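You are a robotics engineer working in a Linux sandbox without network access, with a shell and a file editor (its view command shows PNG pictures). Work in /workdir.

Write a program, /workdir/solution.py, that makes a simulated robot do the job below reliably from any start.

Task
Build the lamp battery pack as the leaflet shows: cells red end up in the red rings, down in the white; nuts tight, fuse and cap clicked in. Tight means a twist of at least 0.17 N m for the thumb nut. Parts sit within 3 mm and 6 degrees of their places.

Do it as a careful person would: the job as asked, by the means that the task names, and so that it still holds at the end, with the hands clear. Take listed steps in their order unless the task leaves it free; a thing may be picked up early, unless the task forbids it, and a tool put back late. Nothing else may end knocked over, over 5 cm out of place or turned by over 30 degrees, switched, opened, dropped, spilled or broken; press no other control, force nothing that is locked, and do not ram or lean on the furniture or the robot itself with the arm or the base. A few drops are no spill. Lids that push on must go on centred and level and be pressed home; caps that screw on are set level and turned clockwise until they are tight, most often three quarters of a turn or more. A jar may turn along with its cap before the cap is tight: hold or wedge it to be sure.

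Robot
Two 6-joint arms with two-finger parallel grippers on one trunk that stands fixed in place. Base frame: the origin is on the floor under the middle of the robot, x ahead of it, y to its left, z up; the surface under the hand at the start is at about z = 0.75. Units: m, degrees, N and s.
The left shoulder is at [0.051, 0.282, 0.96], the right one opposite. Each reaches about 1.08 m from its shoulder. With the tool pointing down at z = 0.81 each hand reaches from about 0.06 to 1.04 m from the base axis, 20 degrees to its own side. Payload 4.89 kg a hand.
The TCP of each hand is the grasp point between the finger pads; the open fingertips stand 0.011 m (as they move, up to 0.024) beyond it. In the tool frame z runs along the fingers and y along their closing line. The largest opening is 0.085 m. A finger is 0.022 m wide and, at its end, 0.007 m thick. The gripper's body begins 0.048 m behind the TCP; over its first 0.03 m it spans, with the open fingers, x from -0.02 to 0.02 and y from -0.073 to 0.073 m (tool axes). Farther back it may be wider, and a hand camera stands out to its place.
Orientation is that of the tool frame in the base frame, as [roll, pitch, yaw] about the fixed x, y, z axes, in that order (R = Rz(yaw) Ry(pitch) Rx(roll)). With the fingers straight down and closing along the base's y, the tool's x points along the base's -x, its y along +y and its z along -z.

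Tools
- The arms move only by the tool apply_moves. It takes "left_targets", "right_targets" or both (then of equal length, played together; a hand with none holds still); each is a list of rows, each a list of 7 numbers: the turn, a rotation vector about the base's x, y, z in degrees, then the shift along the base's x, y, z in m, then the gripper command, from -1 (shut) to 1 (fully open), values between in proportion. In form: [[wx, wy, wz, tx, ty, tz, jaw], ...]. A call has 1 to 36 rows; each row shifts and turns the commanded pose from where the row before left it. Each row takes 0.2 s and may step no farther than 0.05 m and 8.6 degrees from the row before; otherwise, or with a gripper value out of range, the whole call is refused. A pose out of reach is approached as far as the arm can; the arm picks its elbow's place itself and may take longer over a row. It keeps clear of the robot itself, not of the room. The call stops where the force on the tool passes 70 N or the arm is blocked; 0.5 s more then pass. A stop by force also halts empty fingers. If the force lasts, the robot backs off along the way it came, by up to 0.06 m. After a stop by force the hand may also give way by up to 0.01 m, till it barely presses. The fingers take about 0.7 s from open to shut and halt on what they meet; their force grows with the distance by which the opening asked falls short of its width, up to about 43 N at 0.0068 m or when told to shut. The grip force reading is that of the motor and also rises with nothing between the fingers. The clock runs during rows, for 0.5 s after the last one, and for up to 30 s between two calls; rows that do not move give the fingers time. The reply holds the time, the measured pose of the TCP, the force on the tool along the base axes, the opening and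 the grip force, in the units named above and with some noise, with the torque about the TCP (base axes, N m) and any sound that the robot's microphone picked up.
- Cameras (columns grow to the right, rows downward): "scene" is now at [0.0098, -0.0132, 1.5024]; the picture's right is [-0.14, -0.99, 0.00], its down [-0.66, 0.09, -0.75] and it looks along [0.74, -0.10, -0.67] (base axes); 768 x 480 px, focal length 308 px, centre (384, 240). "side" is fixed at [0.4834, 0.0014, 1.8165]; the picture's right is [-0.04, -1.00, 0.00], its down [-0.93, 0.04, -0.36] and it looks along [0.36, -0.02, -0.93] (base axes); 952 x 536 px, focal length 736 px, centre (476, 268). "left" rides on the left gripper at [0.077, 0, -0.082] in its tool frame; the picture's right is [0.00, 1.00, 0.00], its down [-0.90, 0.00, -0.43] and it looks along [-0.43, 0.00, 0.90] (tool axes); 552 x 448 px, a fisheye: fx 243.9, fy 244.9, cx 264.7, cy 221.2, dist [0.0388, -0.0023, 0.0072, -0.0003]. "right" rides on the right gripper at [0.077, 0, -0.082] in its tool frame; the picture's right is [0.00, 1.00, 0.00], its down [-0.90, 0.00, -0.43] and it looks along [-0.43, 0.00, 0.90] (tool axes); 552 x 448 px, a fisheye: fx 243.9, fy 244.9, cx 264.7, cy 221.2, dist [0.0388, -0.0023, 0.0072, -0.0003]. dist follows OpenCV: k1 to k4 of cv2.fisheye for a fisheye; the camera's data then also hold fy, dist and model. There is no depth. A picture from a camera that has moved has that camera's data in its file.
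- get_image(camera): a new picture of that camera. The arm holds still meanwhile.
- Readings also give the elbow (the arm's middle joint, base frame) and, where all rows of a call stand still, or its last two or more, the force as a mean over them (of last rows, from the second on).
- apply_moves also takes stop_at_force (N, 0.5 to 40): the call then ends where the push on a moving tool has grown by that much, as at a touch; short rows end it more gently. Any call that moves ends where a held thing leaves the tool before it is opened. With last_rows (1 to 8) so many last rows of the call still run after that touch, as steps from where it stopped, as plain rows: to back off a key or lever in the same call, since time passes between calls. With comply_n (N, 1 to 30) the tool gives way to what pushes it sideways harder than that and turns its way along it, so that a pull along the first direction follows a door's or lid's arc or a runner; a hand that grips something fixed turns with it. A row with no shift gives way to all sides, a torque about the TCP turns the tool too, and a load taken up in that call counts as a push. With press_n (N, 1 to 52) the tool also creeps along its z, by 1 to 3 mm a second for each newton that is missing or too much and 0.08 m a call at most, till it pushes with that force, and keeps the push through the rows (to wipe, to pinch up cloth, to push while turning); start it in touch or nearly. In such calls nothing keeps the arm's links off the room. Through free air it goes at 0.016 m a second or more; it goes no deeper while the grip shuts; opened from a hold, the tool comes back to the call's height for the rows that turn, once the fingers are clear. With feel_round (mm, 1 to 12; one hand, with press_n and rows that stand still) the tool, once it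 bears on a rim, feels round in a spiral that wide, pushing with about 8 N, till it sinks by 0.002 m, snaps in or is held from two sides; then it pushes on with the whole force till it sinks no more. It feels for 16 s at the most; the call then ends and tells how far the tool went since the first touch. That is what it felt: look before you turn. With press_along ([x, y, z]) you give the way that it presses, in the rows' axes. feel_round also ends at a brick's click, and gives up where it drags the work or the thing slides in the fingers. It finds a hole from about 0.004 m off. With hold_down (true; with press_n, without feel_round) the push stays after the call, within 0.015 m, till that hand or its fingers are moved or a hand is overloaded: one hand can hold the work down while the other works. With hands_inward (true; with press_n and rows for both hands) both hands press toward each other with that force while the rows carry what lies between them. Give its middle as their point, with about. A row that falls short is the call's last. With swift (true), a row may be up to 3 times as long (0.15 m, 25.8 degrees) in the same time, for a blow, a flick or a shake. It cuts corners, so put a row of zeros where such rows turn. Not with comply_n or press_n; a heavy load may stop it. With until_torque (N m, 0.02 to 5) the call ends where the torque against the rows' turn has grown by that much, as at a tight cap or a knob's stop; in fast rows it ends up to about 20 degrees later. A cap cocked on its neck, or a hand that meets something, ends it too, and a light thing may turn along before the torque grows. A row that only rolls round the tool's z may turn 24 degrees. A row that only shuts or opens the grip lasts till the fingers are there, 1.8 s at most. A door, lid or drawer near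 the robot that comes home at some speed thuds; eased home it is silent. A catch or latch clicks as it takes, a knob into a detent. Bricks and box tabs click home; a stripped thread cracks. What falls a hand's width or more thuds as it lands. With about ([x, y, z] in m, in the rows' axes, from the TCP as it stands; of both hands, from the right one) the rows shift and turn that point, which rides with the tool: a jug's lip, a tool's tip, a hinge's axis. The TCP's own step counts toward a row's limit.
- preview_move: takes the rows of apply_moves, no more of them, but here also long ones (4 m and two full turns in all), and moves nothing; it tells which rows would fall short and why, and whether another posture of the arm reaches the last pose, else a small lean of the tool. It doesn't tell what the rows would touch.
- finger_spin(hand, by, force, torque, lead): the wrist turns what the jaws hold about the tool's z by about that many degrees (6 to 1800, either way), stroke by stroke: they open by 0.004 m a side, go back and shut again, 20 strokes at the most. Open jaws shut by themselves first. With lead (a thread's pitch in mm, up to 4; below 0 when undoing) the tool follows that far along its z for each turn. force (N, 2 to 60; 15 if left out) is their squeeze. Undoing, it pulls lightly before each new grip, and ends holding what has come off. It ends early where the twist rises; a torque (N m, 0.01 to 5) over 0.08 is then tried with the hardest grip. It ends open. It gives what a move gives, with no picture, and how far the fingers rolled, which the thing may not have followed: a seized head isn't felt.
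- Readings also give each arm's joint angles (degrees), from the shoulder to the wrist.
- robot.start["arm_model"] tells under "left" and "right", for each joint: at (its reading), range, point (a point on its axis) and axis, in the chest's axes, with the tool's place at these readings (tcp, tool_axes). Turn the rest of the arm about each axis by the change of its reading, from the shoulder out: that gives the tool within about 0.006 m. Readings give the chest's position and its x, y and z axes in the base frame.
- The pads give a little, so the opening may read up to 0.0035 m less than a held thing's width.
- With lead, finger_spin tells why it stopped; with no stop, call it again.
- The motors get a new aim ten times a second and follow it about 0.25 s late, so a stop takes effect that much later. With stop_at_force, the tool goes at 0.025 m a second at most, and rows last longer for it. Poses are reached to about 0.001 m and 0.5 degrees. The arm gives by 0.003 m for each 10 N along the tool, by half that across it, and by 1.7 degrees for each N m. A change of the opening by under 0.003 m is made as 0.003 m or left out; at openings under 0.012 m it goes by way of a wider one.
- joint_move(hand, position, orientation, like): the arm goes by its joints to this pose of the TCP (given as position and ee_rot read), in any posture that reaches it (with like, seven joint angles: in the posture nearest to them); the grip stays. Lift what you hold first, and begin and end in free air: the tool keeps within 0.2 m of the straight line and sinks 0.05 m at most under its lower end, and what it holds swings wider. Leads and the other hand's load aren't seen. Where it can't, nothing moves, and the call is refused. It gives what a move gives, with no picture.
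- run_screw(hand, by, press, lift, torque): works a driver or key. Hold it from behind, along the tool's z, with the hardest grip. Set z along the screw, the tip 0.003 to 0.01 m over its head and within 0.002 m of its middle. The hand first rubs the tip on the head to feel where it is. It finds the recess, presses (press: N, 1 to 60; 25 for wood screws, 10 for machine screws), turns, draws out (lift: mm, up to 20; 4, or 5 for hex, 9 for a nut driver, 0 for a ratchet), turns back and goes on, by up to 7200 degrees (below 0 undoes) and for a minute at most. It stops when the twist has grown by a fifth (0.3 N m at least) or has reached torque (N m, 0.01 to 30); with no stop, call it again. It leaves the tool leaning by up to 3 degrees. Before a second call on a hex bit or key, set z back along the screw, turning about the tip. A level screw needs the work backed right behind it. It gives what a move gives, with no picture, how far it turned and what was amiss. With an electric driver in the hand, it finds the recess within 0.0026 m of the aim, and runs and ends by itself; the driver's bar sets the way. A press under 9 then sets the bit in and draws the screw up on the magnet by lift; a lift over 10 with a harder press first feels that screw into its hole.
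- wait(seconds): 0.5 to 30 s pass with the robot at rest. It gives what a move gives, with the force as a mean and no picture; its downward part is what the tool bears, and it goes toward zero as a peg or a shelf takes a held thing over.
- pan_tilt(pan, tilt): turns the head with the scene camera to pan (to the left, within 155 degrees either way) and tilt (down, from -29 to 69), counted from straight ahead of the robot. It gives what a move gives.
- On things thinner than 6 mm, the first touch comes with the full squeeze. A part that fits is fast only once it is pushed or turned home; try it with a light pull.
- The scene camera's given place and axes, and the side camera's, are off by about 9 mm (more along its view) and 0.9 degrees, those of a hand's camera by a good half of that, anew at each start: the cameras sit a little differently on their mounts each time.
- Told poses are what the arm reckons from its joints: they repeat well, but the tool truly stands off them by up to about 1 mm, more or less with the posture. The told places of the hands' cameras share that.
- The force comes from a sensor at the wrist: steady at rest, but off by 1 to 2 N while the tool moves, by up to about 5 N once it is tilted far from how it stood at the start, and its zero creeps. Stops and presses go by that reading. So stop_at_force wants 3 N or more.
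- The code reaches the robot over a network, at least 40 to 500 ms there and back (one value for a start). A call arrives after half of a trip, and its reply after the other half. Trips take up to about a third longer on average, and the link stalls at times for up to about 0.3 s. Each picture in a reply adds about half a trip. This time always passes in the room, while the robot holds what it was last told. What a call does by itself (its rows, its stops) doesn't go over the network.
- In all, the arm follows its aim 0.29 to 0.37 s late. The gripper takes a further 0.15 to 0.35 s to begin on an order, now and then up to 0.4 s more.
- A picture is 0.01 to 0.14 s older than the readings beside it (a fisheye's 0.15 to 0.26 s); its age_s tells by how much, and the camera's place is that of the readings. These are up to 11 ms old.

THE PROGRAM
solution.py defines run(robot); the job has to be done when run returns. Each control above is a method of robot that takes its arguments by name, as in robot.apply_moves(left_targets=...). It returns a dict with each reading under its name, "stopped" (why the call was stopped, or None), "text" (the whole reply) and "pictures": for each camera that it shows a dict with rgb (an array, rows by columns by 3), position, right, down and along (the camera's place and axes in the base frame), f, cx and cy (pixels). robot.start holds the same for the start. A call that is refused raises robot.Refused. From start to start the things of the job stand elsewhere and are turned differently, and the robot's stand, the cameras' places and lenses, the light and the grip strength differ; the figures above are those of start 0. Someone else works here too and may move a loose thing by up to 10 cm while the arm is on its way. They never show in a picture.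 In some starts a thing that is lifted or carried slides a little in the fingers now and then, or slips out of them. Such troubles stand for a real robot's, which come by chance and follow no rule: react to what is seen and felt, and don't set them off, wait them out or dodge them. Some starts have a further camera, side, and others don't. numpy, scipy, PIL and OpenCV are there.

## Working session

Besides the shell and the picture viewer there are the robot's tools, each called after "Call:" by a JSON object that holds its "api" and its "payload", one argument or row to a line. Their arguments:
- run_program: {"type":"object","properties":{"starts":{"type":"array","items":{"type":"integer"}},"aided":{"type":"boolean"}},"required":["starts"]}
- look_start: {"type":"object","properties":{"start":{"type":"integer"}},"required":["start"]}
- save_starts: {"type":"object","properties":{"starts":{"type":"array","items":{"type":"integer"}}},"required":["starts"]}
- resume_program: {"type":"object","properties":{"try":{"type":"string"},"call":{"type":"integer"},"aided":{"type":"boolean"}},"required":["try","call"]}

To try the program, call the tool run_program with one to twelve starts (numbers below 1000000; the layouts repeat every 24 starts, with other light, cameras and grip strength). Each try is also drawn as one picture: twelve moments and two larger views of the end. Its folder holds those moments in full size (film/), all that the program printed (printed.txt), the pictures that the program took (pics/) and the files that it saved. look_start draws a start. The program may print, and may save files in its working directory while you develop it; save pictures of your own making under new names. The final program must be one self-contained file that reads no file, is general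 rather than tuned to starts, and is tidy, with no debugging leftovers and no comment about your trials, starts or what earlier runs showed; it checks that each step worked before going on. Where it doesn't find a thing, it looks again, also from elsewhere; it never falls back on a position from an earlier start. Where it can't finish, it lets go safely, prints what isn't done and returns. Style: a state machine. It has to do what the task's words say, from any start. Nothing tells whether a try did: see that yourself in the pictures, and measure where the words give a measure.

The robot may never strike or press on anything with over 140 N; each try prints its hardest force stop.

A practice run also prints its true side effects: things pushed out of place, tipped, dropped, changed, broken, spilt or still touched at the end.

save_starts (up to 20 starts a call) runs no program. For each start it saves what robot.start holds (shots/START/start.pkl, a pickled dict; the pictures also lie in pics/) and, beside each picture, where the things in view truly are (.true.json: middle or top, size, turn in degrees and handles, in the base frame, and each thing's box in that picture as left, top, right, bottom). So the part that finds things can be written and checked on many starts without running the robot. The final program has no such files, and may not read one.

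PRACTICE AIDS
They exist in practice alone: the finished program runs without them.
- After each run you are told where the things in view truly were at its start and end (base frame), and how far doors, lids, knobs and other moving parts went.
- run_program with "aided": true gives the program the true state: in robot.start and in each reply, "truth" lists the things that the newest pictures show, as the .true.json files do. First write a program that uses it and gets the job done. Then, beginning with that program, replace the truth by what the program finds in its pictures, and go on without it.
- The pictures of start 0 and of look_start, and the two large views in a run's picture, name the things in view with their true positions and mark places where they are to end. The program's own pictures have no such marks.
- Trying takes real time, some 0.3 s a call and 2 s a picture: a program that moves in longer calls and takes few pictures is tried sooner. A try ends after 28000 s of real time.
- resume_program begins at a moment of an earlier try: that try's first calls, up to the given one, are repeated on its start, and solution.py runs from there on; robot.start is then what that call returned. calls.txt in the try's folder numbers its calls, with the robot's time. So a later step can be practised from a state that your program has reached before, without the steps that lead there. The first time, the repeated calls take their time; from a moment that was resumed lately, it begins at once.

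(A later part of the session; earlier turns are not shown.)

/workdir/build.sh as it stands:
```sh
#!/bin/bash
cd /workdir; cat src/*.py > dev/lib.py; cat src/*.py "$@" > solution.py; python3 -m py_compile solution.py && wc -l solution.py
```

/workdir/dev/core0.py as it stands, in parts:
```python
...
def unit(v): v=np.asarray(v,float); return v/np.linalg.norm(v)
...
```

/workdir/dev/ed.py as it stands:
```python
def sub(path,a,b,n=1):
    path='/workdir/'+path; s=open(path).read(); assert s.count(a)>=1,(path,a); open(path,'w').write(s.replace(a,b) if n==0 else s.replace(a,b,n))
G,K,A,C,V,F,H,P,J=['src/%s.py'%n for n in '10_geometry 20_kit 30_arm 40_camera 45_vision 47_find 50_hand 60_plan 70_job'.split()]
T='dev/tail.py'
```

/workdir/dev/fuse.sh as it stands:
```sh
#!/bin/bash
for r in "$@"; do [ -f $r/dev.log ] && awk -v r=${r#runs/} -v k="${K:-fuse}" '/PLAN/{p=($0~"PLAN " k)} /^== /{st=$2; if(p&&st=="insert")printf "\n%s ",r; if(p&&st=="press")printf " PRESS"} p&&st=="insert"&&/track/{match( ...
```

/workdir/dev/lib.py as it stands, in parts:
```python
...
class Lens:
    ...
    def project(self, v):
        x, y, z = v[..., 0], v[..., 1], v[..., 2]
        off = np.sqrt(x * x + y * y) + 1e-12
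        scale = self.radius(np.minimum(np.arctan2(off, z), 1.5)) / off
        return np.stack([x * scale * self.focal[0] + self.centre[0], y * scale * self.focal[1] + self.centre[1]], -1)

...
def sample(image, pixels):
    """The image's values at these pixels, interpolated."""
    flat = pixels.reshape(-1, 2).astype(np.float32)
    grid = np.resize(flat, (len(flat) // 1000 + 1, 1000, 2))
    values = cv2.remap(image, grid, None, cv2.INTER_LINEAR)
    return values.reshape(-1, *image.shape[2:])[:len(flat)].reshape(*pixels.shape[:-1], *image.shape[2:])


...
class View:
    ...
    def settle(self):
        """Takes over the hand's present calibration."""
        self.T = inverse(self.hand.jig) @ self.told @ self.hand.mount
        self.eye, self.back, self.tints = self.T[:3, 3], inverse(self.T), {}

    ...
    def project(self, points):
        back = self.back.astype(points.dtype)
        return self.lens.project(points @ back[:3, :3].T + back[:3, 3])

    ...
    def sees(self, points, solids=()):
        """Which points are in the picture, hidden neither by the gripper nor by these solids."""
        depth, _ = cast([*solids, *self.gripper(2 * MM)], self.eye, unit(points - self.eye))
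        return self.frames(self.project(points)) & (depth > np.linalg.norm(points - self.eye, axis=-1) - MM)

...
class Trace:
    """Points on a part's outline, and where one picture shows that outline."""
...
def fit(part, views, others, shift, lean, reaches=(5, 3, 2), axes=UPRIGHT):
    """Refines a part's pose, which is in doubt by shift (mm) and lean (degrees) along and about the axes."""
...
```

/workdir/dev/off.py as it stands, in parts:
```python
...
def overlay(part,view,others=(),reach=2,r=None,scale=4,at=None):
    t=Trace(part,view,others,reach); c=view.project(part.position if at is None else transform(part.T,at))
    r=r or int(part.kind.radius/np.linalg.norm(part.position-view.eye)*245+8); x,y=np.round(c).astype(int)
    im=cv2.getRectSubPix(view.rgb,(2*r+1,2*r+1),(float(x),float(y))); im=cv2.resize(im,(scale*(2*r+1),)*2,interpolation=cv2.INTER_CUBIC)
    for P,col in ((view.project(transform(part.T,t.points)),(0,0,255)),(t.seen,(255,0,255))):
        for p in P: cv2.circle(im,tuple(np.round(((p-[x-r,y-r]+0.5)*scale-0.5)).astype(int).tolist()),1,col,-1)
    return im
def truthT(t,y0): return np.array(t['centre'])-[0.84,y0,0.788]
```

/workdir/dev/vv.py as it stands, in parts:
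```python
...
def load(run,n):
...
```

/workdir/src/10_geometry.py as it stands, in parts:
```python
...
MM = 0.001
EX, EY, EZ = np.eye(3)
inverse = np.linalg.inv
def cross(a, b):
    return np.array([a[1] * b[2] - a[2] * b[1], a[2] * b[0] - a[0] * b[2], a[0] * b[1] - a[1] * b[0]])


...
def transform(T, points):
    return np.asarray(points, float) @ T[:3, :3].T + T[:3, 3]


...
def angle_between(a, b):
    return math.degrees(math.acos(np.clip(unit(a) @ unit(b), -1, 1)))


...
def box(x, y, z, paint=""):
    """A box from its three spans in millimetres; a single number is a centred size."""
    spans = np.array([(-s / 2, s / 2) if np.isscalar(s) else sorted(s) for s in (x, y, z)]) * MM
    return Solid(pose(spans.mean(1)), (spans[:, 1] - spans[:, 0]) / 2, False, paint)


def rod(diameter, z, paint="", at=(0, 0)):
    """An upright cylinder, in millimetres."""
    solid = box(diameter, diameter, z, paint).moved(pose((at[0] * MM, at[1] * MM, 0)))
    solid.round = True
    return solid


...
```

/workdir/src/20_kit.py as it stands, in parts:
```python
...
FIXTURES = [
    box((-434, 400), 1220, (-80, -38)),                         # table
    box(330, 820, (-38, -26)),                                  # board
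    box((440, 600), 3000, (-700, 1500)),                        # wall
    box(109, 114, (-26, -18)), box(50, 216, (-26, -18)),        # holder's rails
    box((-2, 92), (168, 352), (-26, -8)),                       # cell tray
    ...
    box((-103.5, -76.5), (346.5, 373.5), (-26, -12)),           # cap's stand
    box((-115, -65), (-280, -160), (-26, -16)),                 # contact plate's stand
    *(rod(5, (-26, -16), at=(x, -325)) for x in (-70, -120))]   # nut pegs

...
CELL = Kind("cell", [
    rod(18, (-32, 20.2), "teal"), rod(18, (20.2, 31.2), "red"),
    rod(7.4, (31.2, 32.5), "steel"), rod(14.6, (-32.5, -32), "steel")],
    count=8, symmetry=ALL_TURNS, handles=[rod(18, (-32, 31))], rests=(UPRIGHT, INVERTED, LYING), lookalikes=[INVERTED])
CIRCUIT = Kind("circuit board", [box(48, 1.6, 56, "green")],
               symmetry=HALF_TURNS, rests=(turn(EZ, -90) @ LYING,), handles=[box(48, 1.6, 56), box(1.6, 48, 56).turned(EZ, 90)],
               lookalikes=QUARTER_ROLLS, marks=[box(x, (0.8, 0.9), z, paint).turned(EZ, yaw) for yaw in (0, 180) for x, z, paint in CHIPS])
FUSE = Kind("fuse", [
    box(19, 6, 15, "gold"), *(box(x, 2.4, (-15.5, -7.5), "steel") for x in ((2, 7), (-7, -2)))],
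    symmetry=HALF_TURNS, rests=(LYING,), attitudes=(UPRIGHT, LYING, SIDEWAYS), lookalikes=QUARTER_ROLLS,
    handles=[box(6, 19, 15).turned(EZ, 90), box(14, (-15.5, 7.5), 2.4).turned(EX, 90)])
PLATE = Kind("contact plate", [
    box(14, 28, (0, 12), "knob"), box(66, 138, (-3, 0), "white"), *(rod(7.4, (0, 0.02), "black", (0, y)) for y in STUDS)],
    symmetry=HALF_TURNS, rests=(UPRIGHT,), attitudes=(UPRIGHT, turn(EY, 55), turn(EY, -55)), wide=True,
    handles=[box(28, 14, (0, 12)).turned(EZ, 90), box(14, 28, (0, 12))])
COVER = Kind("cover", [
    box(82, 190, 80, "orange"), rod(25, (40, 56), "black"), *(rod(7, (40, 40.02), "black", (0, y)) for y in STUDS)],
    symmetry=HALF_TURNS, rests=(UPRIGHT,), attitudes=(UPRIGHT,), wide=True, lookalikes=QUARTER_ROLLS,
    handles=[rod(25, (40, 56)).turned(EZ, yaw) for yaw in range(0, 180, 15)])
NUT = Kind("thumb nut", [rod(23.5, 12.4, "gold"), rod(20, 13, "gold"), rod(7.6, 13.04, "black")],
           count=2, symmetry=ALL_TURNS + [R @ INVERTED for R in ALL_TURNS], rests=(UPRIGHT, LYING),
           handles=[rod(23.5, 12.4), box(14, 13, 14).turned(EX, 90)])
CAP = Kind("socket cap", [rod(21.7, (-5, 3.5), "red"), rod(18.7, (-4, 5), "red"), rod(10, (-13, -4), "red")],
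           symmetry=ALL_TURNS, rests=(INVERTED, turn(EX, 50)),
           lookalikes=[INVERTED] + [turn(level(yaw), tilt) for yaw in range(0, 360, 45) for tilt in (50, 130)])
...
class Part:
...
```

View /tmp/vv.png

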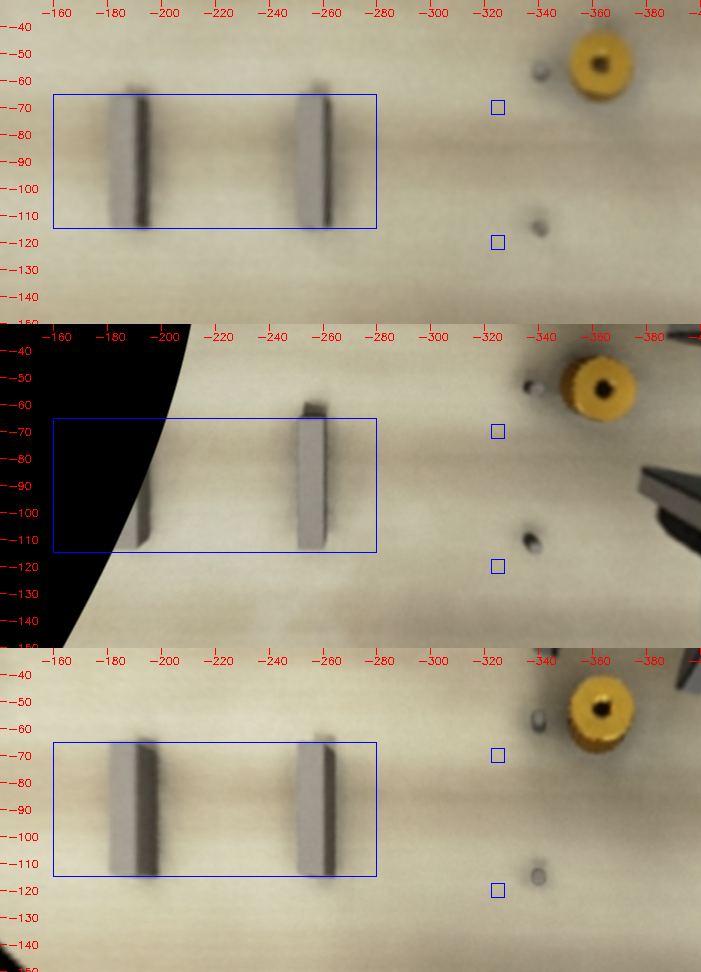

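```bash
cd /workdir/dev; export OMP_NUM_THREADS=1 OPENBLAS_NUM_THREADS=1; cat > t_tmp.py <<'E'
from vv import *
import glob
def best(run,c,last=False):
    fs=sorted(glob.glob(f'/workdir/runs/{run}/v*.pkl')); fs=fs[len(fs)//2:] if last else fs[:32]; out=[]
    for f in fs:
        v=load(run,int(f[-8:-4]))
        if not last:
            S=load(run,int(fs[-1][-8:-4])); H=[h for h in pickle.load(open(fs[-1],'rb'))['snap']['hands'] if h[0]==v.hand.side][0]; v.hand.jig,v.hand.mount=H[1],H[2]; v.settle()
        if v.sees(c).all(): out.append((np.linalg.norm(v.eye-c.mean(0))+2*np.linalg.norm((v.eye-c.mean(0))[:2]),f,v))
    return min(out)[2] if out else None
def rect(v,x0,x1,y0,y1,z,k):
    xs=np.arange(x1,x0,-1/k); ys=np.arange(y1,y0,-1/k); P=np.stack(np.meshgrid(xs,ys,[z],indexing='ij'),-1)[:,:,0]*MM
    im=sample(v.rgb,v.project(P)).copy() if v else np.zeros(P.shape,np.uint8)
    for s in FIXTURES[3:]:
        b=s.bounds*1e3; cv2.rectangle(im,(int((y1-b[1][1])*k),int((x1-b[1][0])*k)),(int((y1-b[0][1])*k),int((x1-b[0][0])*k)),(0,0,255),1)
    return im
rows=[]
for s in (47,57,58,61,67):
    run=f'027_start{s}'; row=[]
    for box_,z,last in (((-140,-30,-370,-300),-18,0),((-145,-35,180,390),-12,0),((-10,100,160,360),-8,1)):
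        x0,x1,y0,y1=box_; c=np.array([(x,y,z) for x in (x0+15,x1-15) for y in (y0+15,y1-15)])*MM
        row.append(rect(best(run,c,last),x0,x1,y0,y1,z,2.5))
    rows.append(np.hstack(row))
cv2.imwrite('/tmp/vv.png',np.vstack(rows)[...,::-1])
E
python3 - <<'E'
from ed import *
sub(K,'''    box((-115, -65), (-280, -160), (-26, -16)),                 # contact plate's stand
    *(rod(5, (-26, -16), at=(x, -325)) for x in (-70, -120))]   # nut pegs''','''    *(box((-115, -65), (y, y + 10), (-26, -16)) for y in (-260, -190)),     # contact plate's stand
    *(rod(6, (-26, -17), at=(x, -340)) for x in (-55, -115))]               # nut pegs''')
E
../build.sh dev/tail.py; python3 t_tmp.py
```

```text
2094 solution.py
```

View /tmp/vv.png

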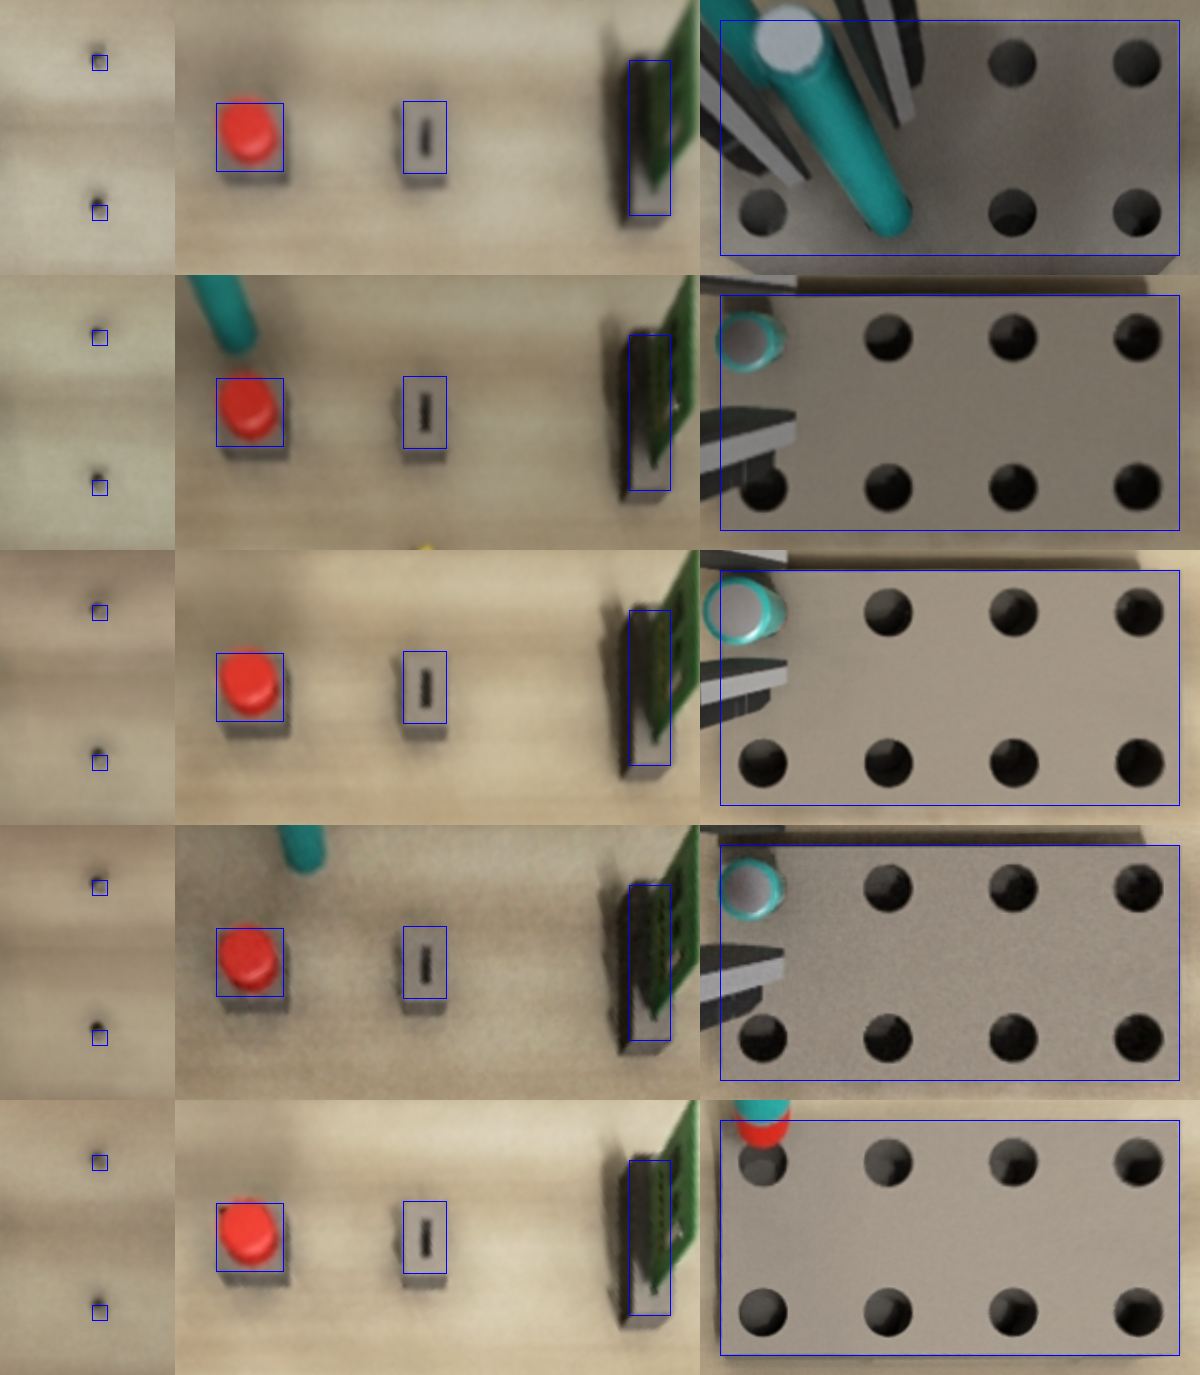

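```bash
cd /workdir; for s in 60 64 65 58; do echo "--- $s"; grep -n -B4 "SETBACK" runs/027_start$s/dev.log | grep -E "rows|SETB" | cut -c1-170; done; grep -E "PLAN" runs/027_start60/dev.log runs/027_start65/dev.log | grep -v "seat cost" | cut -c6-190
```

```text
--- 60
252-  161 t431 l rows2  [180.8 283.3  -8.5] F [-0.2 -0.2  0.3] w27.9  
253-  162 t433 l rows1  [180.8 283.4  -8.4] F [-0.1 -0.7 -0.7] w17.9  
254-  163 t434 l rows6  [180.9 283.2  25.3] F [-0.5 -0.2 -1.3] w0.0  ['stopped in row 5 (left hand): the held thing left the tool']
255:!! SETBACK the cell has left the left hand
760-  439 t1072 r rows2  [-295.5  109.1   66.8] F [0.1 0.3 0.8] w35.2  
761-  440 t1073 r rows1  [-295.4  108.9   67. ] F [0.  0.  1.3] w26.0  
762-  441 t1075 r rows6  [-295.5  108.8  101.8] F [ 0.2  0.7 -0.1] w0.0  ['stopped in row 6 (right hand): the held thing left the tool']
763:!! SETBACK the cover has left the right hand
--- 64
617-  355 t968 r rows2  [-335.3  159.6   66.9] F [-0.2  0.8  0. ] w34.8  
618-  356 t969 r rows1  [-335.4  159.7   67.2] F [-0.5  0.9 -0.1] w26.0  
619-  357 t971 r rows6  [-335.7  159.6  101.9] F [-0.6  0.8 -0.5] w0.0  ['stopped in row 6 (right hand): the held thing left the tool']
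620:!! SETBACK the cover has left the right hand
--- 65
428-  246 t629 r rows20  [-107.7  203.2  155.4] F [-0.8  0.7 -0.4] w0.0  ['stopped in row 5 (right hand): the held thing left the tool']
429:!! SETBACK the circuit board has left the right hand
465-  268 t696 r rows2  [-108.1  200.5   33.9] F [-0.6  1.5  0.7] w14.0  
466-  269 t698 r rows1  [-108.1  200.4   33.9] F [-1.1  0.7  0.5] w1.5  
467-  270 t700 r rows6  [-108.3  200.3   69.4] F [-1.1  1.   0. ] w0.0  ['stopped in row 6 (right hand): the held thing left the tool']
468:!! SETBACK the circuit board has left the right hand
595-  357 t955 r rows2  [-166.8   82.3  -11.2] F [-3.5 -2.2  3.2] w29.3  
596-  358 t956 r rows4 {'sf': 3} [-166.9   82.3  -11.3] F [-0.4 -1.8  1.1] w28.8  ['TOUCH 4']
597-  359 t958 r rows1  [-166.1   82.   -11.3] F [-0.7 -1.4  0.1] w0.0  
598-  360 t959 r rows1  [-166.9   82.3  -10.8] F [-2.2 -0.4  1.2] w28.8  
599:!! SETBACK the fingers missed the fuse
--- 58
540-  303 t713 r rows16  [ -89.8 -217.   119.6] F [ 0.6 -0.8  0.3] w0.0  ['stopped in row 4 (right hand): the held thing left the tool']
541:!! SETBACK the contact plate has left the right hand
027_start60/dev.log:   PLAN cell right [193.4 -81.9  -9.1] -> [-240.   109.4  -29.1] rest cost 3.6 tilts [34, 8] camera 90 hold [-18.7   0.  -14.7]
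027_start60/dev.log:   PLAN cell left [209.9 284.3 -27.8] -> [-240.   109.4  -29.1] rest cost 4.5 tilts [23, 23] camera -90 hold [-19.1   0.  -29.5]
027_start60/dev.log:   PLAN cell left [210.9 283.7 -28.1] -> [-240.   109.4  -29.1] rest cost 5.0 tilts [23, 23] camera -90 hold [-19.1   0.  -29.5]
027_start60/dev.log:   PLAN cover right [  86.2 -254.9   13.6] -> [-295.9  109.4    2. ] rest cost 1.0 tilts [0, 0] camera -150 hold [ 0.   0.  65.3]
027_start60/dev.log:   PLAN fuse right [-183.   355.2  -34.2] -> [-240.   269.4  -35. ] rest cost 9.5 tilts [0, 0] camera -60 hold [ 0.  22.6  0. ]
```

```bash
cd /workdir; grep -n -E "PLAN|SETB|missing" runs/027_start65/dev.log | sed -n '10,40p' | cut -c1-170; sed -n '578,640p' runs/027_start65/dev.log | grep -v look | cut -c1-170 | head -50
```

```text
403:   PLAN circuit board right [-89.9 201.5   5.3] -> [ 0.1 80.4 12.3] seat cost 0.6 tilts [15, 15] camera 180 hold [-18.2   0.   39.1]
429:!! SETBACK the circuit board has left the right hand
445:   missing []
447:   PLAN circuit board right [-89.5 200.3   4.9] -> [ 0.1 80.4 12.3] seat cost 0.8 tilts [22, 22] camera 180 hold [-19.1   0.   30.3]
468:!! SETBACK the circuit board has left the right hand
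485:   missing ['circuit board']
533:   missing ['circuit board']
535:   missing []
537:   PLAN circuit board right [-90.5 200.5   4.9] -> [ 0.1 80.4 12.3] seat cost 1.0 tilts [30, 30] camera 180 hold [-20.2   0.   29. ]
579:   PLAN fuse right [-183.7   81.   -35.3] -> [  0.3 -79.8   7.3] seat cost 8.8 tilts [45, 45] camera -90 hold [ -0.  -23.   16.7]
599:!! SETBACK the fingers missed the fuse
615:   missing []
617:   PLAN fuse right [-191.3   89.7  -34.7] -> [  0.3 -79.8   7.3] seat cost 9.0 tilts [45, 45] camera -90 hold [ -0.  -23.   16.7]
747:   PLAN contact plate right [ -89.7 -220.1  -13.1] -> [ 0.1 -0.7 47.9] seat cost 0.4 tilts [0, 0] camera -90 hold [ 0.   3.  25.7]
785:   PLAN cover right [  81.3 -379.1   13.9] -> [ 0.1 -0.7 25.9] seat cost 1.0 tilts [0, 0] camera -180 hold [ 0.   0.  65.3]
823:   PLAN thumb nut right [-163.   -85.2  -19. ] -> [ 0.1 59.8 78.3] seat cost 2.0 tilts [8, 8] camera -165 hold [-2.6  0.  19.6]
886:   PLAN thumb nut right [ 125.4 -258.1  -19.7] -> [  0.6 -59.4  77.7] seat cost 2.2 tilts [0, 0] camera -180 hold [ 0.   0.  19.2]
964:   PLAN socket cap right [-90.4 360.1  -7.9] -> [ 0.1  0.5 86.5] seat cost 5.8 tilts [8, 8] camera -165 hold [ 4.5  0.  22.4]
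== choose at call 349 t936
   PLAN fuse right [-183.7   81.   -35.3] -> [  0.3 -79.8   7.3] seat cost 8.8 tilts [45, 45] camera -90 hold [ -0.  -23.   16.7]
== approach at call 349 t936
  350 t943 r rows27  [-167.5   81.9   42.4] F [ 0.5 -1.5  0.2] w28.8  
  352 t948 r rows18  [-167.    82.3   32.7] F [ 0.  -1.5  0.1] w28.8  
      fit fuse met 0.79 [-183.4   81.2  -35.1] moved [ 0.3  0.2 -0.1] [-0.   0.  -1.4] err [-0.4 -0.1 -0.1] truetilt 90 yaw -176.0
      fit fuse met 0.77 [-183.3   81.2  -34.3] moved [0.4 0.2 1. ] [ 2.5 -0.6 -2.1] err [-0.3 -0.   0.7] truetilt 90 yaw -176.0
      fit fuse met 0.80 [-183.3   81.4  -34.6] moved [ 0.1  0.2 -0.3] [-0.3  0.4  0.9] err [-0.3  0.1  0.4] truetilt 90 yaw -176.0
      fit fuse met 0.93 [-183.5   81.2  -36. ] moved [-0.1  0.  -0.9] [-0.   0.1  0.3] err [-0.5 -0.1 -1. ] truetilt 90 yaw -176.0
== grasp at call 353 t948
  354 t950 r rows2  [-167.    82.2   32.8] F [-0.3 -1.9  0. ] w28.8  
  355 t953 r rows12 {'sf': 5} [-167.5   81.9  -11.6] F [-0.2 -1.5 -0.3] w28.8  
      fit fuse met 0.90 [-183.4   81.   -37.1] moved [ 0.  -0.2 -2.1] [0.1 0.  0.1] err [-0.4 -0.3 -2.1] truetilt 90 yaw -176.0
      fit fuse met 0.83 [-183.4   81.   -35.4] moved [-0.  -0.1 -0.3] [-0.   0.1  0.2] err [-0.4 -0.3 -0.4] truetilt 90 yaw -176.0
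  357 t955 r rows2  [-166.8   82.3  -11.2] F [-3.5 -2.2  3.2] w29.3  
  358 t956 r rows4 {'sf': 3} [-166.9   82.3  -11.3] F [-0.4 -1.8  1.1] w28.8  ['TOUCH 4']
  359 t958 r rows1  [-166.1   82.   -11.3] F [-0.7 -1.4  0.1] w0.0  
  360 t959 r rows1  [-166.9   82.3  -10.8] F [-2.2 -0.4  1.2] w28.8  
!! SETBACK the fingers missed the fuse
== recover at call 360 t959
  361 t961 r rows6  [-166.5   82.    28.3] F [ 0.  -1.4 -0.7] w28.8  
== choose at call 361 t961
== search at call 361 t961
  362 t965 r rows15  [-192.5   67.7  130.4] F [ 0.5 -1.1  0. ] w28.8  
  363 t973 r rows35  [-184.5   81.1  163.6] F [-0.2  0.4 -0.1] w85.3  
  365 t977 r rows14  [-199.8   52.2  160.9] F [-0.6  0.2  0.6] w85.3  
  367 t981 r rows14  [-183.5   81.3  163.9] F [-0.6 -0.1  0.7] w85.3  
  369 t985 r rows14  [-212.5   96.9  161.4] F [-0.1  0.4  0.7] w85.3  
  371 t989 r rows14  [-182.7   81.9  163.9] F [-0.7  0.1  0.5] w85.3  
   missing []
== choose at call 372 t989
   PLAN fuse right [-191.3   89.7  -34.7] -> [  0.3 -79.8   7.3] seat cost 9.0 tilts [45, 45] camera -90 hold [ -0.  -23.   16.7]
== approach at call 372 t989
  373 t998 r rows21  [-178.1   97.2   43.1] F [-0.1 -1.5  0.5] w29.5  
  375 t1002 r rows18  [-176.5   99.1   33.3] F [-0.2 -1.5  0.3] w29.5  
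      fit fuse met 0.82 [-190.9   89.9  -35.1] moved [ 0.3  0.2 -0.1] [ 0.   0.  -0.5] err [-0.4 -0.1 -0.1] truetilt 90 yaw -148.0
      fit fuse met 0.83 [-191.    90.2  -34.1] moved [0.3 0.5 0.6] [ 4.4  0.9 -0.8] err [-0.4  0.1  0.8] truetilt 90 yaw -148.0
      fit fuse met 0.83 [-191.    90.2  -34.6] moved [-0.   0.  -0.5] [-1.5 -0.1  0.8] err [-0.4  0.1  0.3] truetilt 90 yaw -148.0
      fit fuse met 0.97 [-191.    90.   -35.7] moved [-0.1  0.1 -0.7] [0.  0.2 0.2] err [-0.4 -0.1 -0.7] truetilt 90 yaw -148.0
== grasp at call 376 t1002
  377 t1004 r rows2  [-176.5   98.1   33.6] F [-0.1 -1.4  0.2] w29.5  
  378 t1008 r rows12 {'sf': 5} [-176.8   98.   -11.3] F [-0.8 -1.8  3.6] w29.5  
      fit fuse met 0.84 [-191.1   89.8  -36.9] moved [-0.1 -0.1 -1.9] [-0.   0.1  0.9] err [-0.5 -0.3 -1.9] truetilt 90 yaw -148.0
      fit fuse met 0.77 [-191.    89.8  -35.3] moved [-0.1 -0.1 -0.2] [-0.   0.1  0.4] err [-0.5 -0.2 -0.3] truetilt 90 yaw -148.0
  380 t1009 r rows2  [-177.1   98.2  -11.4] F [-2.1 -4.9  6.4] w30.0  
  381 t1011 r rows4 {'sf': 3} [-177.3   98.3  -11.6] F [-0.3 -1.9  0.7] w29.5  ['TOUCH 4']
  382 t1012 r rows1  [-176.8   98.1  -11.7] F [ 0.1 -1.4  0.3] w18.7  
  383 t1014 r rows6  [-176.5   98.2   23.1] F [-0.2 -1.7 -0.5] w18.7  
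== carry at call 383 t1014
      track fuse met 1.00 [-191.    89.5   -6. ] moved [-0.4 -0.2 -5.5] [-0.1  0.2  0. ] err [-0.4 -0.6 -5.9] truetilt 90 yaw -85.0
```

```bash
cd /workdir; for s in 47 55 57 58 59 60 61 63 64 65 67 69; do echo -n "$s: "; awk '/^== /{st=$2; c[st]++} END{for(k in c) if(k~/search|inspect|press|slide|stow|set_down|tighten|choose|grasp/) printf "%s=%d ",k,c[k]}' runs/027_start$s/dev.log; tail -1 runs/027_start$s/dev.log; done; K=socket dev/fuse.sh runs/027_* | cut -c1-150; dev/fuse.sh runs/027_* | cut -c1-170
```

```text
47: tighten=3 inspect=1 choose=21 grasp=16 set_down=1 cpu 132.033093148
55: tighten=3 inspect=1 choose=43 grasp=27 set_down=1 search=11 cpu 165.102438366
57: tighten=3 inspect=1 choose=21 grasp=16 set_down=1 cpu 135.806298731
58: tighten=3 inspect=1 choose=23 grasp=16 search=1 cpu 133.282806621
59: tighten=3 inspect=1 choose=20 grasp=15 cpu 126.84040506
60: tighten=5 inspect=1 choose=32 grasp=21 set_down=4 search=3 cpu 157.988270807
61: tighten=3 inspect=1 choose=20 grasp=15 cpu 129.041016818
63: tighten=3 inspect=1 choose=23 grasp=17 set_down=1 search=1 cpu 136.297050149
64: tighten=3 inspect=1 choose=23 grasp=17 set_down=1 search=1 cpu 137.208930545
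65: tighten=3 press=1 inspect=1 choose=27 grasp=18 search=4 cpu 180.973707468
67: tighten=3 inspect=1 choose=23 grasp=17 set_down=1 search=1 cpu 136.764139969
69: tighten=3 inspect=1 choose=22 grasp=15 search=1 slide=1 cpu 135.220610658

027_start47 [-0.8 -0.3 -0.2] T2.7 p2.5 p1.5*
027_start55 [-0.3 0.5 0.1] T3.0 p2.9 p1.7*
027_start57 [ 0.3 0.1 -0.6] T2.5 p1.4*
027_start58 [-0.3 0.3 0.6] T6.2 T2.8 p2.5 p-1.4*
027_start59 [-0.6 -0. 0.2] T2.8 p2.5 p-0.4*
027_start60 [-0.4 -0.7 -0. ] T2.6 p1.3*
027_start61 [-0.2 0.2 0.6] T2.5 p2.2 p1.3*
027_start63 [-0.8 0.7 0.1] T2.5 p1.3*
027_start64 [-0.8 0.2 -0.3] T2.8 p2.5 p1.3*
027_start65 [-0.3 0. 0.3] T3.0 p2.0*
027_start67 [ 0.7 -1.1 0.2] T2.3 p1.1*
027_start69 [-0.7 0.2 0.8] T2.8 p1.4*

027_start47 [ 0. 1.9 -1.1] T7.4 T7.3 T7.6 T5.6 p3.3 p-3.9*
027_start55 [-0. 2.1 -1.1] T6.8 T6.8 T6.9 T6.5 T6.9 T6.6 T6.6 T4.5 p0.2 p-2.1*
027_start57 [ 0.6 1.7 -0.1] T7.6 T6.0 p3.1 p-1.7*
027_start58 [ 1.4 2.1 -1. ] T7.8 T6.1 p-0.1*
027_start59 [ 0.3 1.7 -0.5] T7.3 T7.3 T7.3 T5.1 p-0.7*
027_start60 [-0.7 2.1 -1.1] T7.4 T7.1 T7.2 T5.4 p-1.2*
027_start61 [-0.8 0. -1.7] T4.6 p2.4 p-2.4*
027_start63 [ 0.1 2.3 -1.2] T7.0 T6.9 T7.0 T4.9 p-1.0*
027_start64 [-0.3 0.3 -0.6] T5.9 T5.8 T7.1 T7.8 T7.6 T5.6 p-0.5*
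027_start65 [-0.2 5.7 -1.3] T7.1 T7.2 T7.4 T7.2 T7.2 T7.2 T7.2 T7.0 T7.3 T7.1 T7.2 T7.2 T7.3[ 0.2 5.1 -0.8] T7.5 T7.3 T7.4 T7.1 T7.5 T7.4 T7.4 T5.3 p2.6 p0.3 p-6.0 PRESS
027_start67 [-0.1 1.1 -0.8] T7.3 T4.7 p-1.1*
027_start69 [-0.8 -0.2 -2.4] T4.0 p1.3 p-3.3*
```

```bash
cd /workdir/dev; export OMP_NUM_THREADS=1 OPENBLAS_NUM_THREADS=1; cat > t_fu.py <<'E'
from vv import *
import re
def stages(run,name):
    st=None; on=False; out=[]
    for l in open(f'/workdir/runs/{run}/dev.log'):
        if 'PLAN' in l:
            on=('PLAN '+name) in l
            if on: out.append({})
        if l.startswith('== '): st=l.split()[1]
        m=re.match(r'  (\d+) look',l)
        if m and on: out[-1].setdefault(st,[]).append(int(m[1]))
    return out
RUNS=[f'027_start{s}' for s in (47,55,57,58,59,60,61,63,64,65,67,69)]
if __name__=='__main__':
    ims=[]
    for run in RUNS[:4]:
        S=stages(run,'fuse')[-1]
        for n in (S['approach'][0],S['grasp'][0],S['carry'][0],S['insert'][-1]):
            v=load(run,n); p=v.part
            if v.hand.load is not None: p.T=inverse(v.hand.jig)@v.tool@v.hand.grip
            ims.append(cv2.resize(overlay(p,v,v.others(p),scale=5),(380,380),interpolation=cv2.INTER_AREA))
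        print([t for t in v.truth if t['name']=='plug fuse'])
    cv2.imwrite('/tmp/vv.png',np.vstack([np.hstack(ims[i:i+4]) for i in range(0,16,4)])[...,::-1])
E
python3 t_fu.py
```

```text
[{'name': 'plug fuse', 'centre': [0.84, -0.243, 0.807], 'size': [0.006, 0.019, 0.023], 'yaw': -90.0, 'tilt': 0, 'foot_top_z': [0.795, 0.818]}]
[{'name': 'plug fuse', 'centre': [0.84, -0.093, 0.806], 'size': [0.006, 0.019, 0.023], 'yaw': -91.0, 'tilt': 1, 'foot_top_z': [0.795, 0.818]}]
[{'name': 'plug fuse', 'centre': [0.84, -0.192, 0.807], 'size': [0.006, 0.019, 0.023], 'yaw': -90.0, 'tilt': 0, 'foot_top_z': [0.796, 0.819]}]
[{'name': 'plug fuse', 'centre': [0.839, -0.143, 0.807], 'size': [0.006, 0.019, 0.023], 'yaw': -90.0, 'tilt': 1, 'foot_top_z': [0.795, 0.818]}]
```

View /tmp/vv.png

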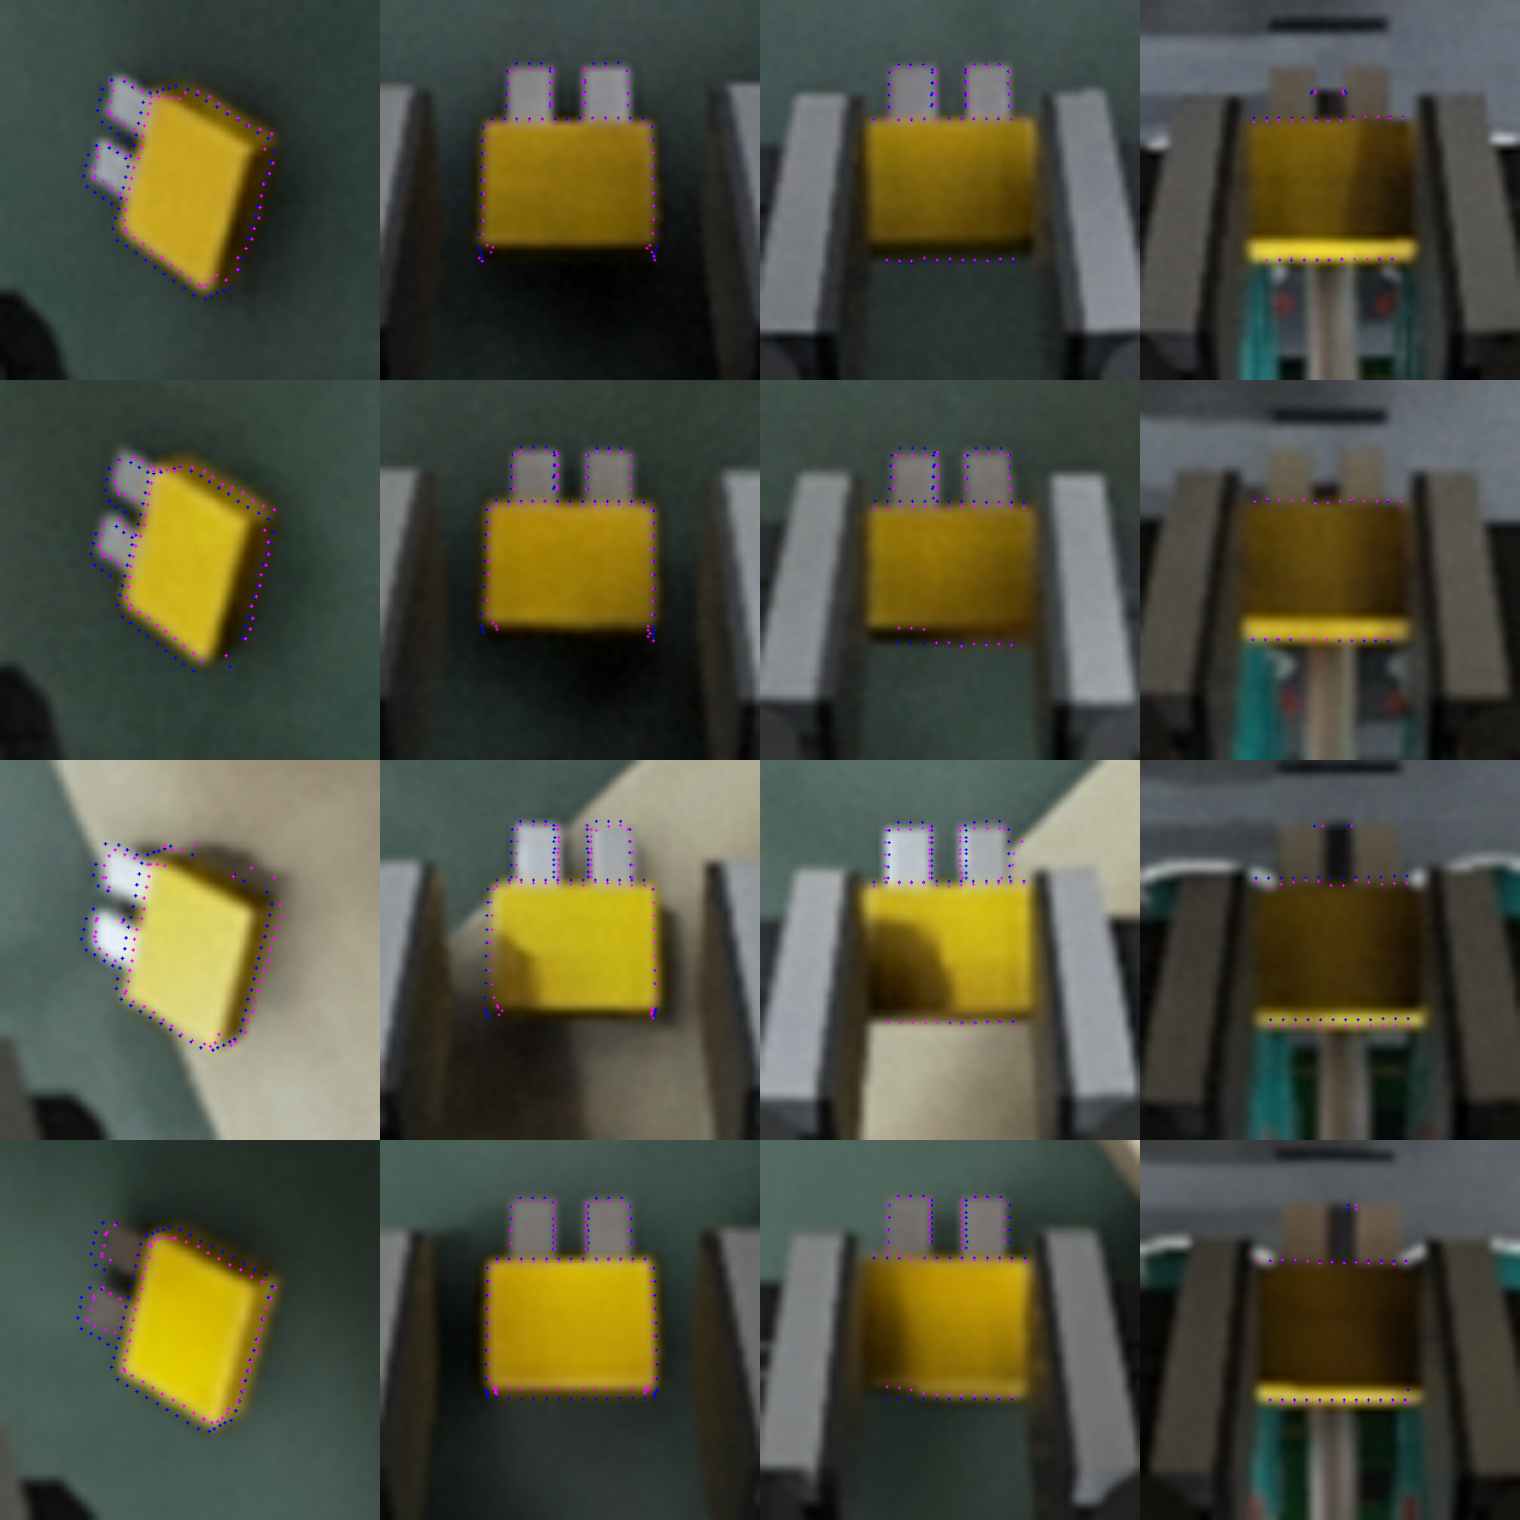

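```bash
cd /workdir/dev; export OMP_NUM_THREADS=1 OPENBLAS_NUM_THREADS=1; cat > t_tk.py <<'E'
"""replay of in-hand tracking: expected pose, tight and loose fits against the truth"""
from vv import *
import re,glob
TN={CELL:'battery cell',CIRCUIT:'circuit board',PLATE:'contact plate',COVER:'pack cover',FUSE:'plug fuse',NUT:'thumb nut',CAP:'socket cap'}
def mid(p):
    k=p.kind.skin; return transform(p.T,(k.min(0)+k.max(0))/2)
def chains(run):
    st=None; out=[]
    for l in open(f'/workdir/runs/{run}/dev.log'):
        if l.startswith('== '):
            st=l.split()[1]
            if st=='grasp': out.append([])
        m=re.match(r'  (\d+) look',l)
        if m and st in('carry','insert','set_down'): out[-1].append(int(m[1]))
    return [c for c in out if c]
def truth(v,p):
    c=[truthT(t,v.y0) for t in v.truth if t['name']==TN[p.kind]]
    return min(c,key=lambda x:np.linalg.norm(x-mid(p))) if c else None
if __name__=='__main__':
  rows=[]
  for run in sys.argv[2:]:
    for ch in chains(run):
        g0=None
        for k,n in enumerate(ch):
            v=load(run,n); h=v.hand; p=h.load; tool=inverse(h.jig)@v.tool
            if g0 is None: g0=h.grip
            e=Part(p.kind,tool@g0); c=truth(v,e)
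            if c is None: continue
            closing=tool[:3,1]; across=unit(cross(closing,EZ)); axes=np.stack([across,closing,cross(across,closing)],1); O=v.others(p); res=[]
            for dz in (0.01,0.6,2.5):
                q=Part(p.kind,e.T); m=fit(q,[v],O,(0.4,0.15,dz) if dz>.1 else 0.01,(0.3,0.5,0.3) if dz>.1 else 0.01,axes=axes); res.append((m,(mid(q)-c)*1e3@axes))
            rows.append((run,n,k,p.kind.name,res,angle_between(v.eye-e.position,EZ),len(Trace(e,v,O,2).points)))
  pickle.dump(rows,open(sys.argv[1],'wb'))
E
python3 t_tk.py /tmp/a.pkl 027_start{47,55,57,58,59,60} 018_start{24,31,33,35,38,40} & python3 t_tk.py /tmp/b.pkl 027_start{61,63,64,65,67,69} 018_start{41,42,43,44,45,46}; wait; cat > t_tmp.py <<'E'
import pickle,numpy as np
np.set_printoptions(precision=1,suppress=True,linewidth=200)
R=pickle.load(open('/tmp/a.pkl','rb'))+pickle.load(open('/tmp/b.pkl','rb'))
for kind in sorted({r[3] for r in R}):
    X=[r for r in R if r[3]==kind and (kind!='socket cap' or r[0][:3]=='027')]; E=np.array([[e for m,e in r[4]] for r in X]); calm=np.abs(E[:,0,2])<2
    print(kind,len(X),calm.sum(),'calm z mean',E[calm,:,2].mean(0),'rms',np.sqrt((E[calm,:,2]**2).mean(0)),'max',np.abs(E[calm,:,2]).max(0),'across rms',np.sqrt((E[calm,:,0]**2).mean(0)))
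print('slid or badly tracked:')
for r in R:
    if r[3]=='socket cap' and r[0][:3]!='027': continue
    if abs(r[4][0][1][2])>=2 or abs(r[4][2][1][2])>2.6: print(r[0],r[1],r[2],r[3],[(round(float(m),2),round(float(e[2]),1)) for m,e in r[4]],round(r[5]),r[6])
E
python3 t_tmp.py | cut -c1-170 | head -90
```

```text
cell 593 585 calm z mean [0.3 0.3 0.3] rms [0.6 0.6 0.7] max [1.9 2.3 3. ] across rms [0.7 0.7 0.7]
circuit board 74 60 calm z mean [-1.  -0.8 -0.1] rms [1.1 0.9 0.8] max [1.9 1.7 2.1] across rms [0.6 0.6 0.6]
contact plate 71 71 calm z mean [-0.4 -0.7 -0.7] rms [0.6 0.8 0.8] max [1.2 1.3 1.4] across rms [0.5 0.4 0.4]
cover 75 72 calm z mean [-0.3 -0.5 -0.5] rms [0.6 0.6 0.6] max [1.8 1.5 1.5] across rms [0.4 0.4 0.4]
fuse 118 114 calm z mean [ 0.  -0.5 -1. ] rms [0.6 0.8 1.3] max [1.6 2.3 5.9] across rms [0.7 0.6 0.7]
socket cap 36 36 calm z mean [-0.5 -0.1  0.1] rms [0.7 0.4 0.4] max [1.4 1.  0.9] across rms [0.4 0.6 0.6]
thumb nut 138 138 calm z mean [-0.4 -0.6 -0.7] rms [0.6 0.7 0.9] max [1.5 2.  2.9] across rms [0.5 0.6 0.6]
slid or badly tracked:
027_start55 274 0 circuit board [(0.59, -3.0), (0.62, -2.9), (0.73, -0.2)] 47 29
027_start55 276 1 circuit board [(0.65, -2.4), (0.86, -2.0), (0.8, -0.1)] 48 37
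027_start55 318 0 fuse [(0.62, -0.5), (0.82, -1.5), (0.82, -2.9)] 23 50
027_start57 411 0 thumb nut [(0.58, -1.4), (0.81, -2.0), (0.81, -2.9)] 23 51
018_start24 378 0 thumb nut [(0.76, 0.1), (0.87, -1.0), (0.88, -2.7)] 6 46
018_start31 456 0 fuse [(0.21, -2.3), (0.25, -2.3), (0.21, -2.3)] 46 16
018_start31 458 1 fuse [(0.55, -2.1), (0.86, -2.4), (0.88, -2.5)] 47 57
018_start33 298 0 fuse [(0.97, -1.3), (0.98, -1.9), (0.97, -2.9)] 13 58
018_start35 332 0 circuit board [(0.57, -3.2), (0.78, -3.2), (0.88, -0.8)] 47 41
018_start35 334 1 circuit board [(0.86, -2.7), (0.88, -2.5), (0.96, -0.1)] 48 48
018_start35 337 2 circuit board [(0.82, -3.3), (0.84, -3.1), (0.92, -0.6)] 48 45
018_start40 252 0 circuit board [(0.48, -2.1), (0.83, -1.7), (0.81, -0.7)] 50 51
018_start40 254 1 circuit board [(0.83, -2.3), (0.93, -2.1), (0.96, -0.3)] 50 54
018_start40 257 2 circuit board [(0.93, -2.2), (0.94, -2.0), (1.0, -1.0)] 50 55
027_start63 221 0 cell [(0.34, -0.1), (0.48, -0.6), (0.55, -2.8)] 8 58
027_start63 374 2 cover [(0.12, 2.4), (0.95, -0.1), (0.95, -0.3)] 34 64
027_start64 141 0 cell [(0.41, 14.2), (0.45, 12.9), (0.48, 8.0)] 52 32
027_start64 143 1 cell [(0.43, 13.8), (0.43, 12.7), (0.46, 9.1)] 52 33
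027_start64 145 2 cell [(0.38, 14.2), (0.46, 12.7), (0.43, 11.4)] 52 35
027_start65 201 1 cell [(0.38, 2.9), (0.88, 1.3), (0.88, 0.8)] 46 61
027_start65 204 2 cell [(0.34, 2.6), (0.73, 0.5), (0.74, -0.1)] 47 17
027_start65 339 0 circuit board [(0.65, -2.6), (0.85, -2.3), (0.83, -0.3)] 65 54
027_start65 341 1 circuit board [(0.84, -2.5), (0.82, -2.5), (0.92, 0.0)] 65 53
027_start65 344 2 circuit board [(0.89, -2.6), (0.91, -2.6), (0.92, -0.4)] 65 53
027_start65 384 0 fuse [(0.69, -0.5), (0.82, -1.3), (1.0, -5.9)] 8 62
027_start69 172 1 cell [(0.23, 3.0), (0.73, 1.6), (0.73, 1.3)] 47 63
027_start69 175 2 cell [(0.22, 3.1), (0.81, 1.8), (0.69, 1.3)] 47 20
027_start69 196 2 cell [(0.32, 2.4), (0.69, 0.6), (0.69, 0.4)] 54 14
018_start41 465 1 cover [(0.12, 6.6), (0.49, 5.4), (0.97, -0.5)] 28 49
018_start41 468 2 cover [(0.12, 7.2), (0.47, 6.6), (0.95, 0.0)] 28 39
018_start42 248 0 circuit board [(0.49, -2.3), (1.0, -2.1), (1.0, -1.6)] 50 38
018_start42 477 0 fuse [(0.31, -4.4), (0.29, -4.2), (0.33, -3.0)] 8 17
018_start42 479 1 fuse [(0.72, -4.3), (0.74, -3.7), (0.75, -3.2)] 39 42
018_start42 495 0 fuse [(0.73, -1.6), (0.8, -2.3), (0.82, -3.5)] 22 50
018_start43 164 2 cell [(0.24, 0.6), (0.33, 1.7), (0.32, 3.0)] 35 20
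018_start44 243 0 circuit board [(0.8, -2.8), (0.82, -2.7), (0.89, -0.6)] 51 35
018_start44 271 2 circuit board [(0.46, 2.2), (0.91, 1.9), (0.88, 0.5)] 60 40
018_start46 165 2 cell [(0.28, -0.0), (0.53, 1.9), (0.55, 3.0)] 40 15
```

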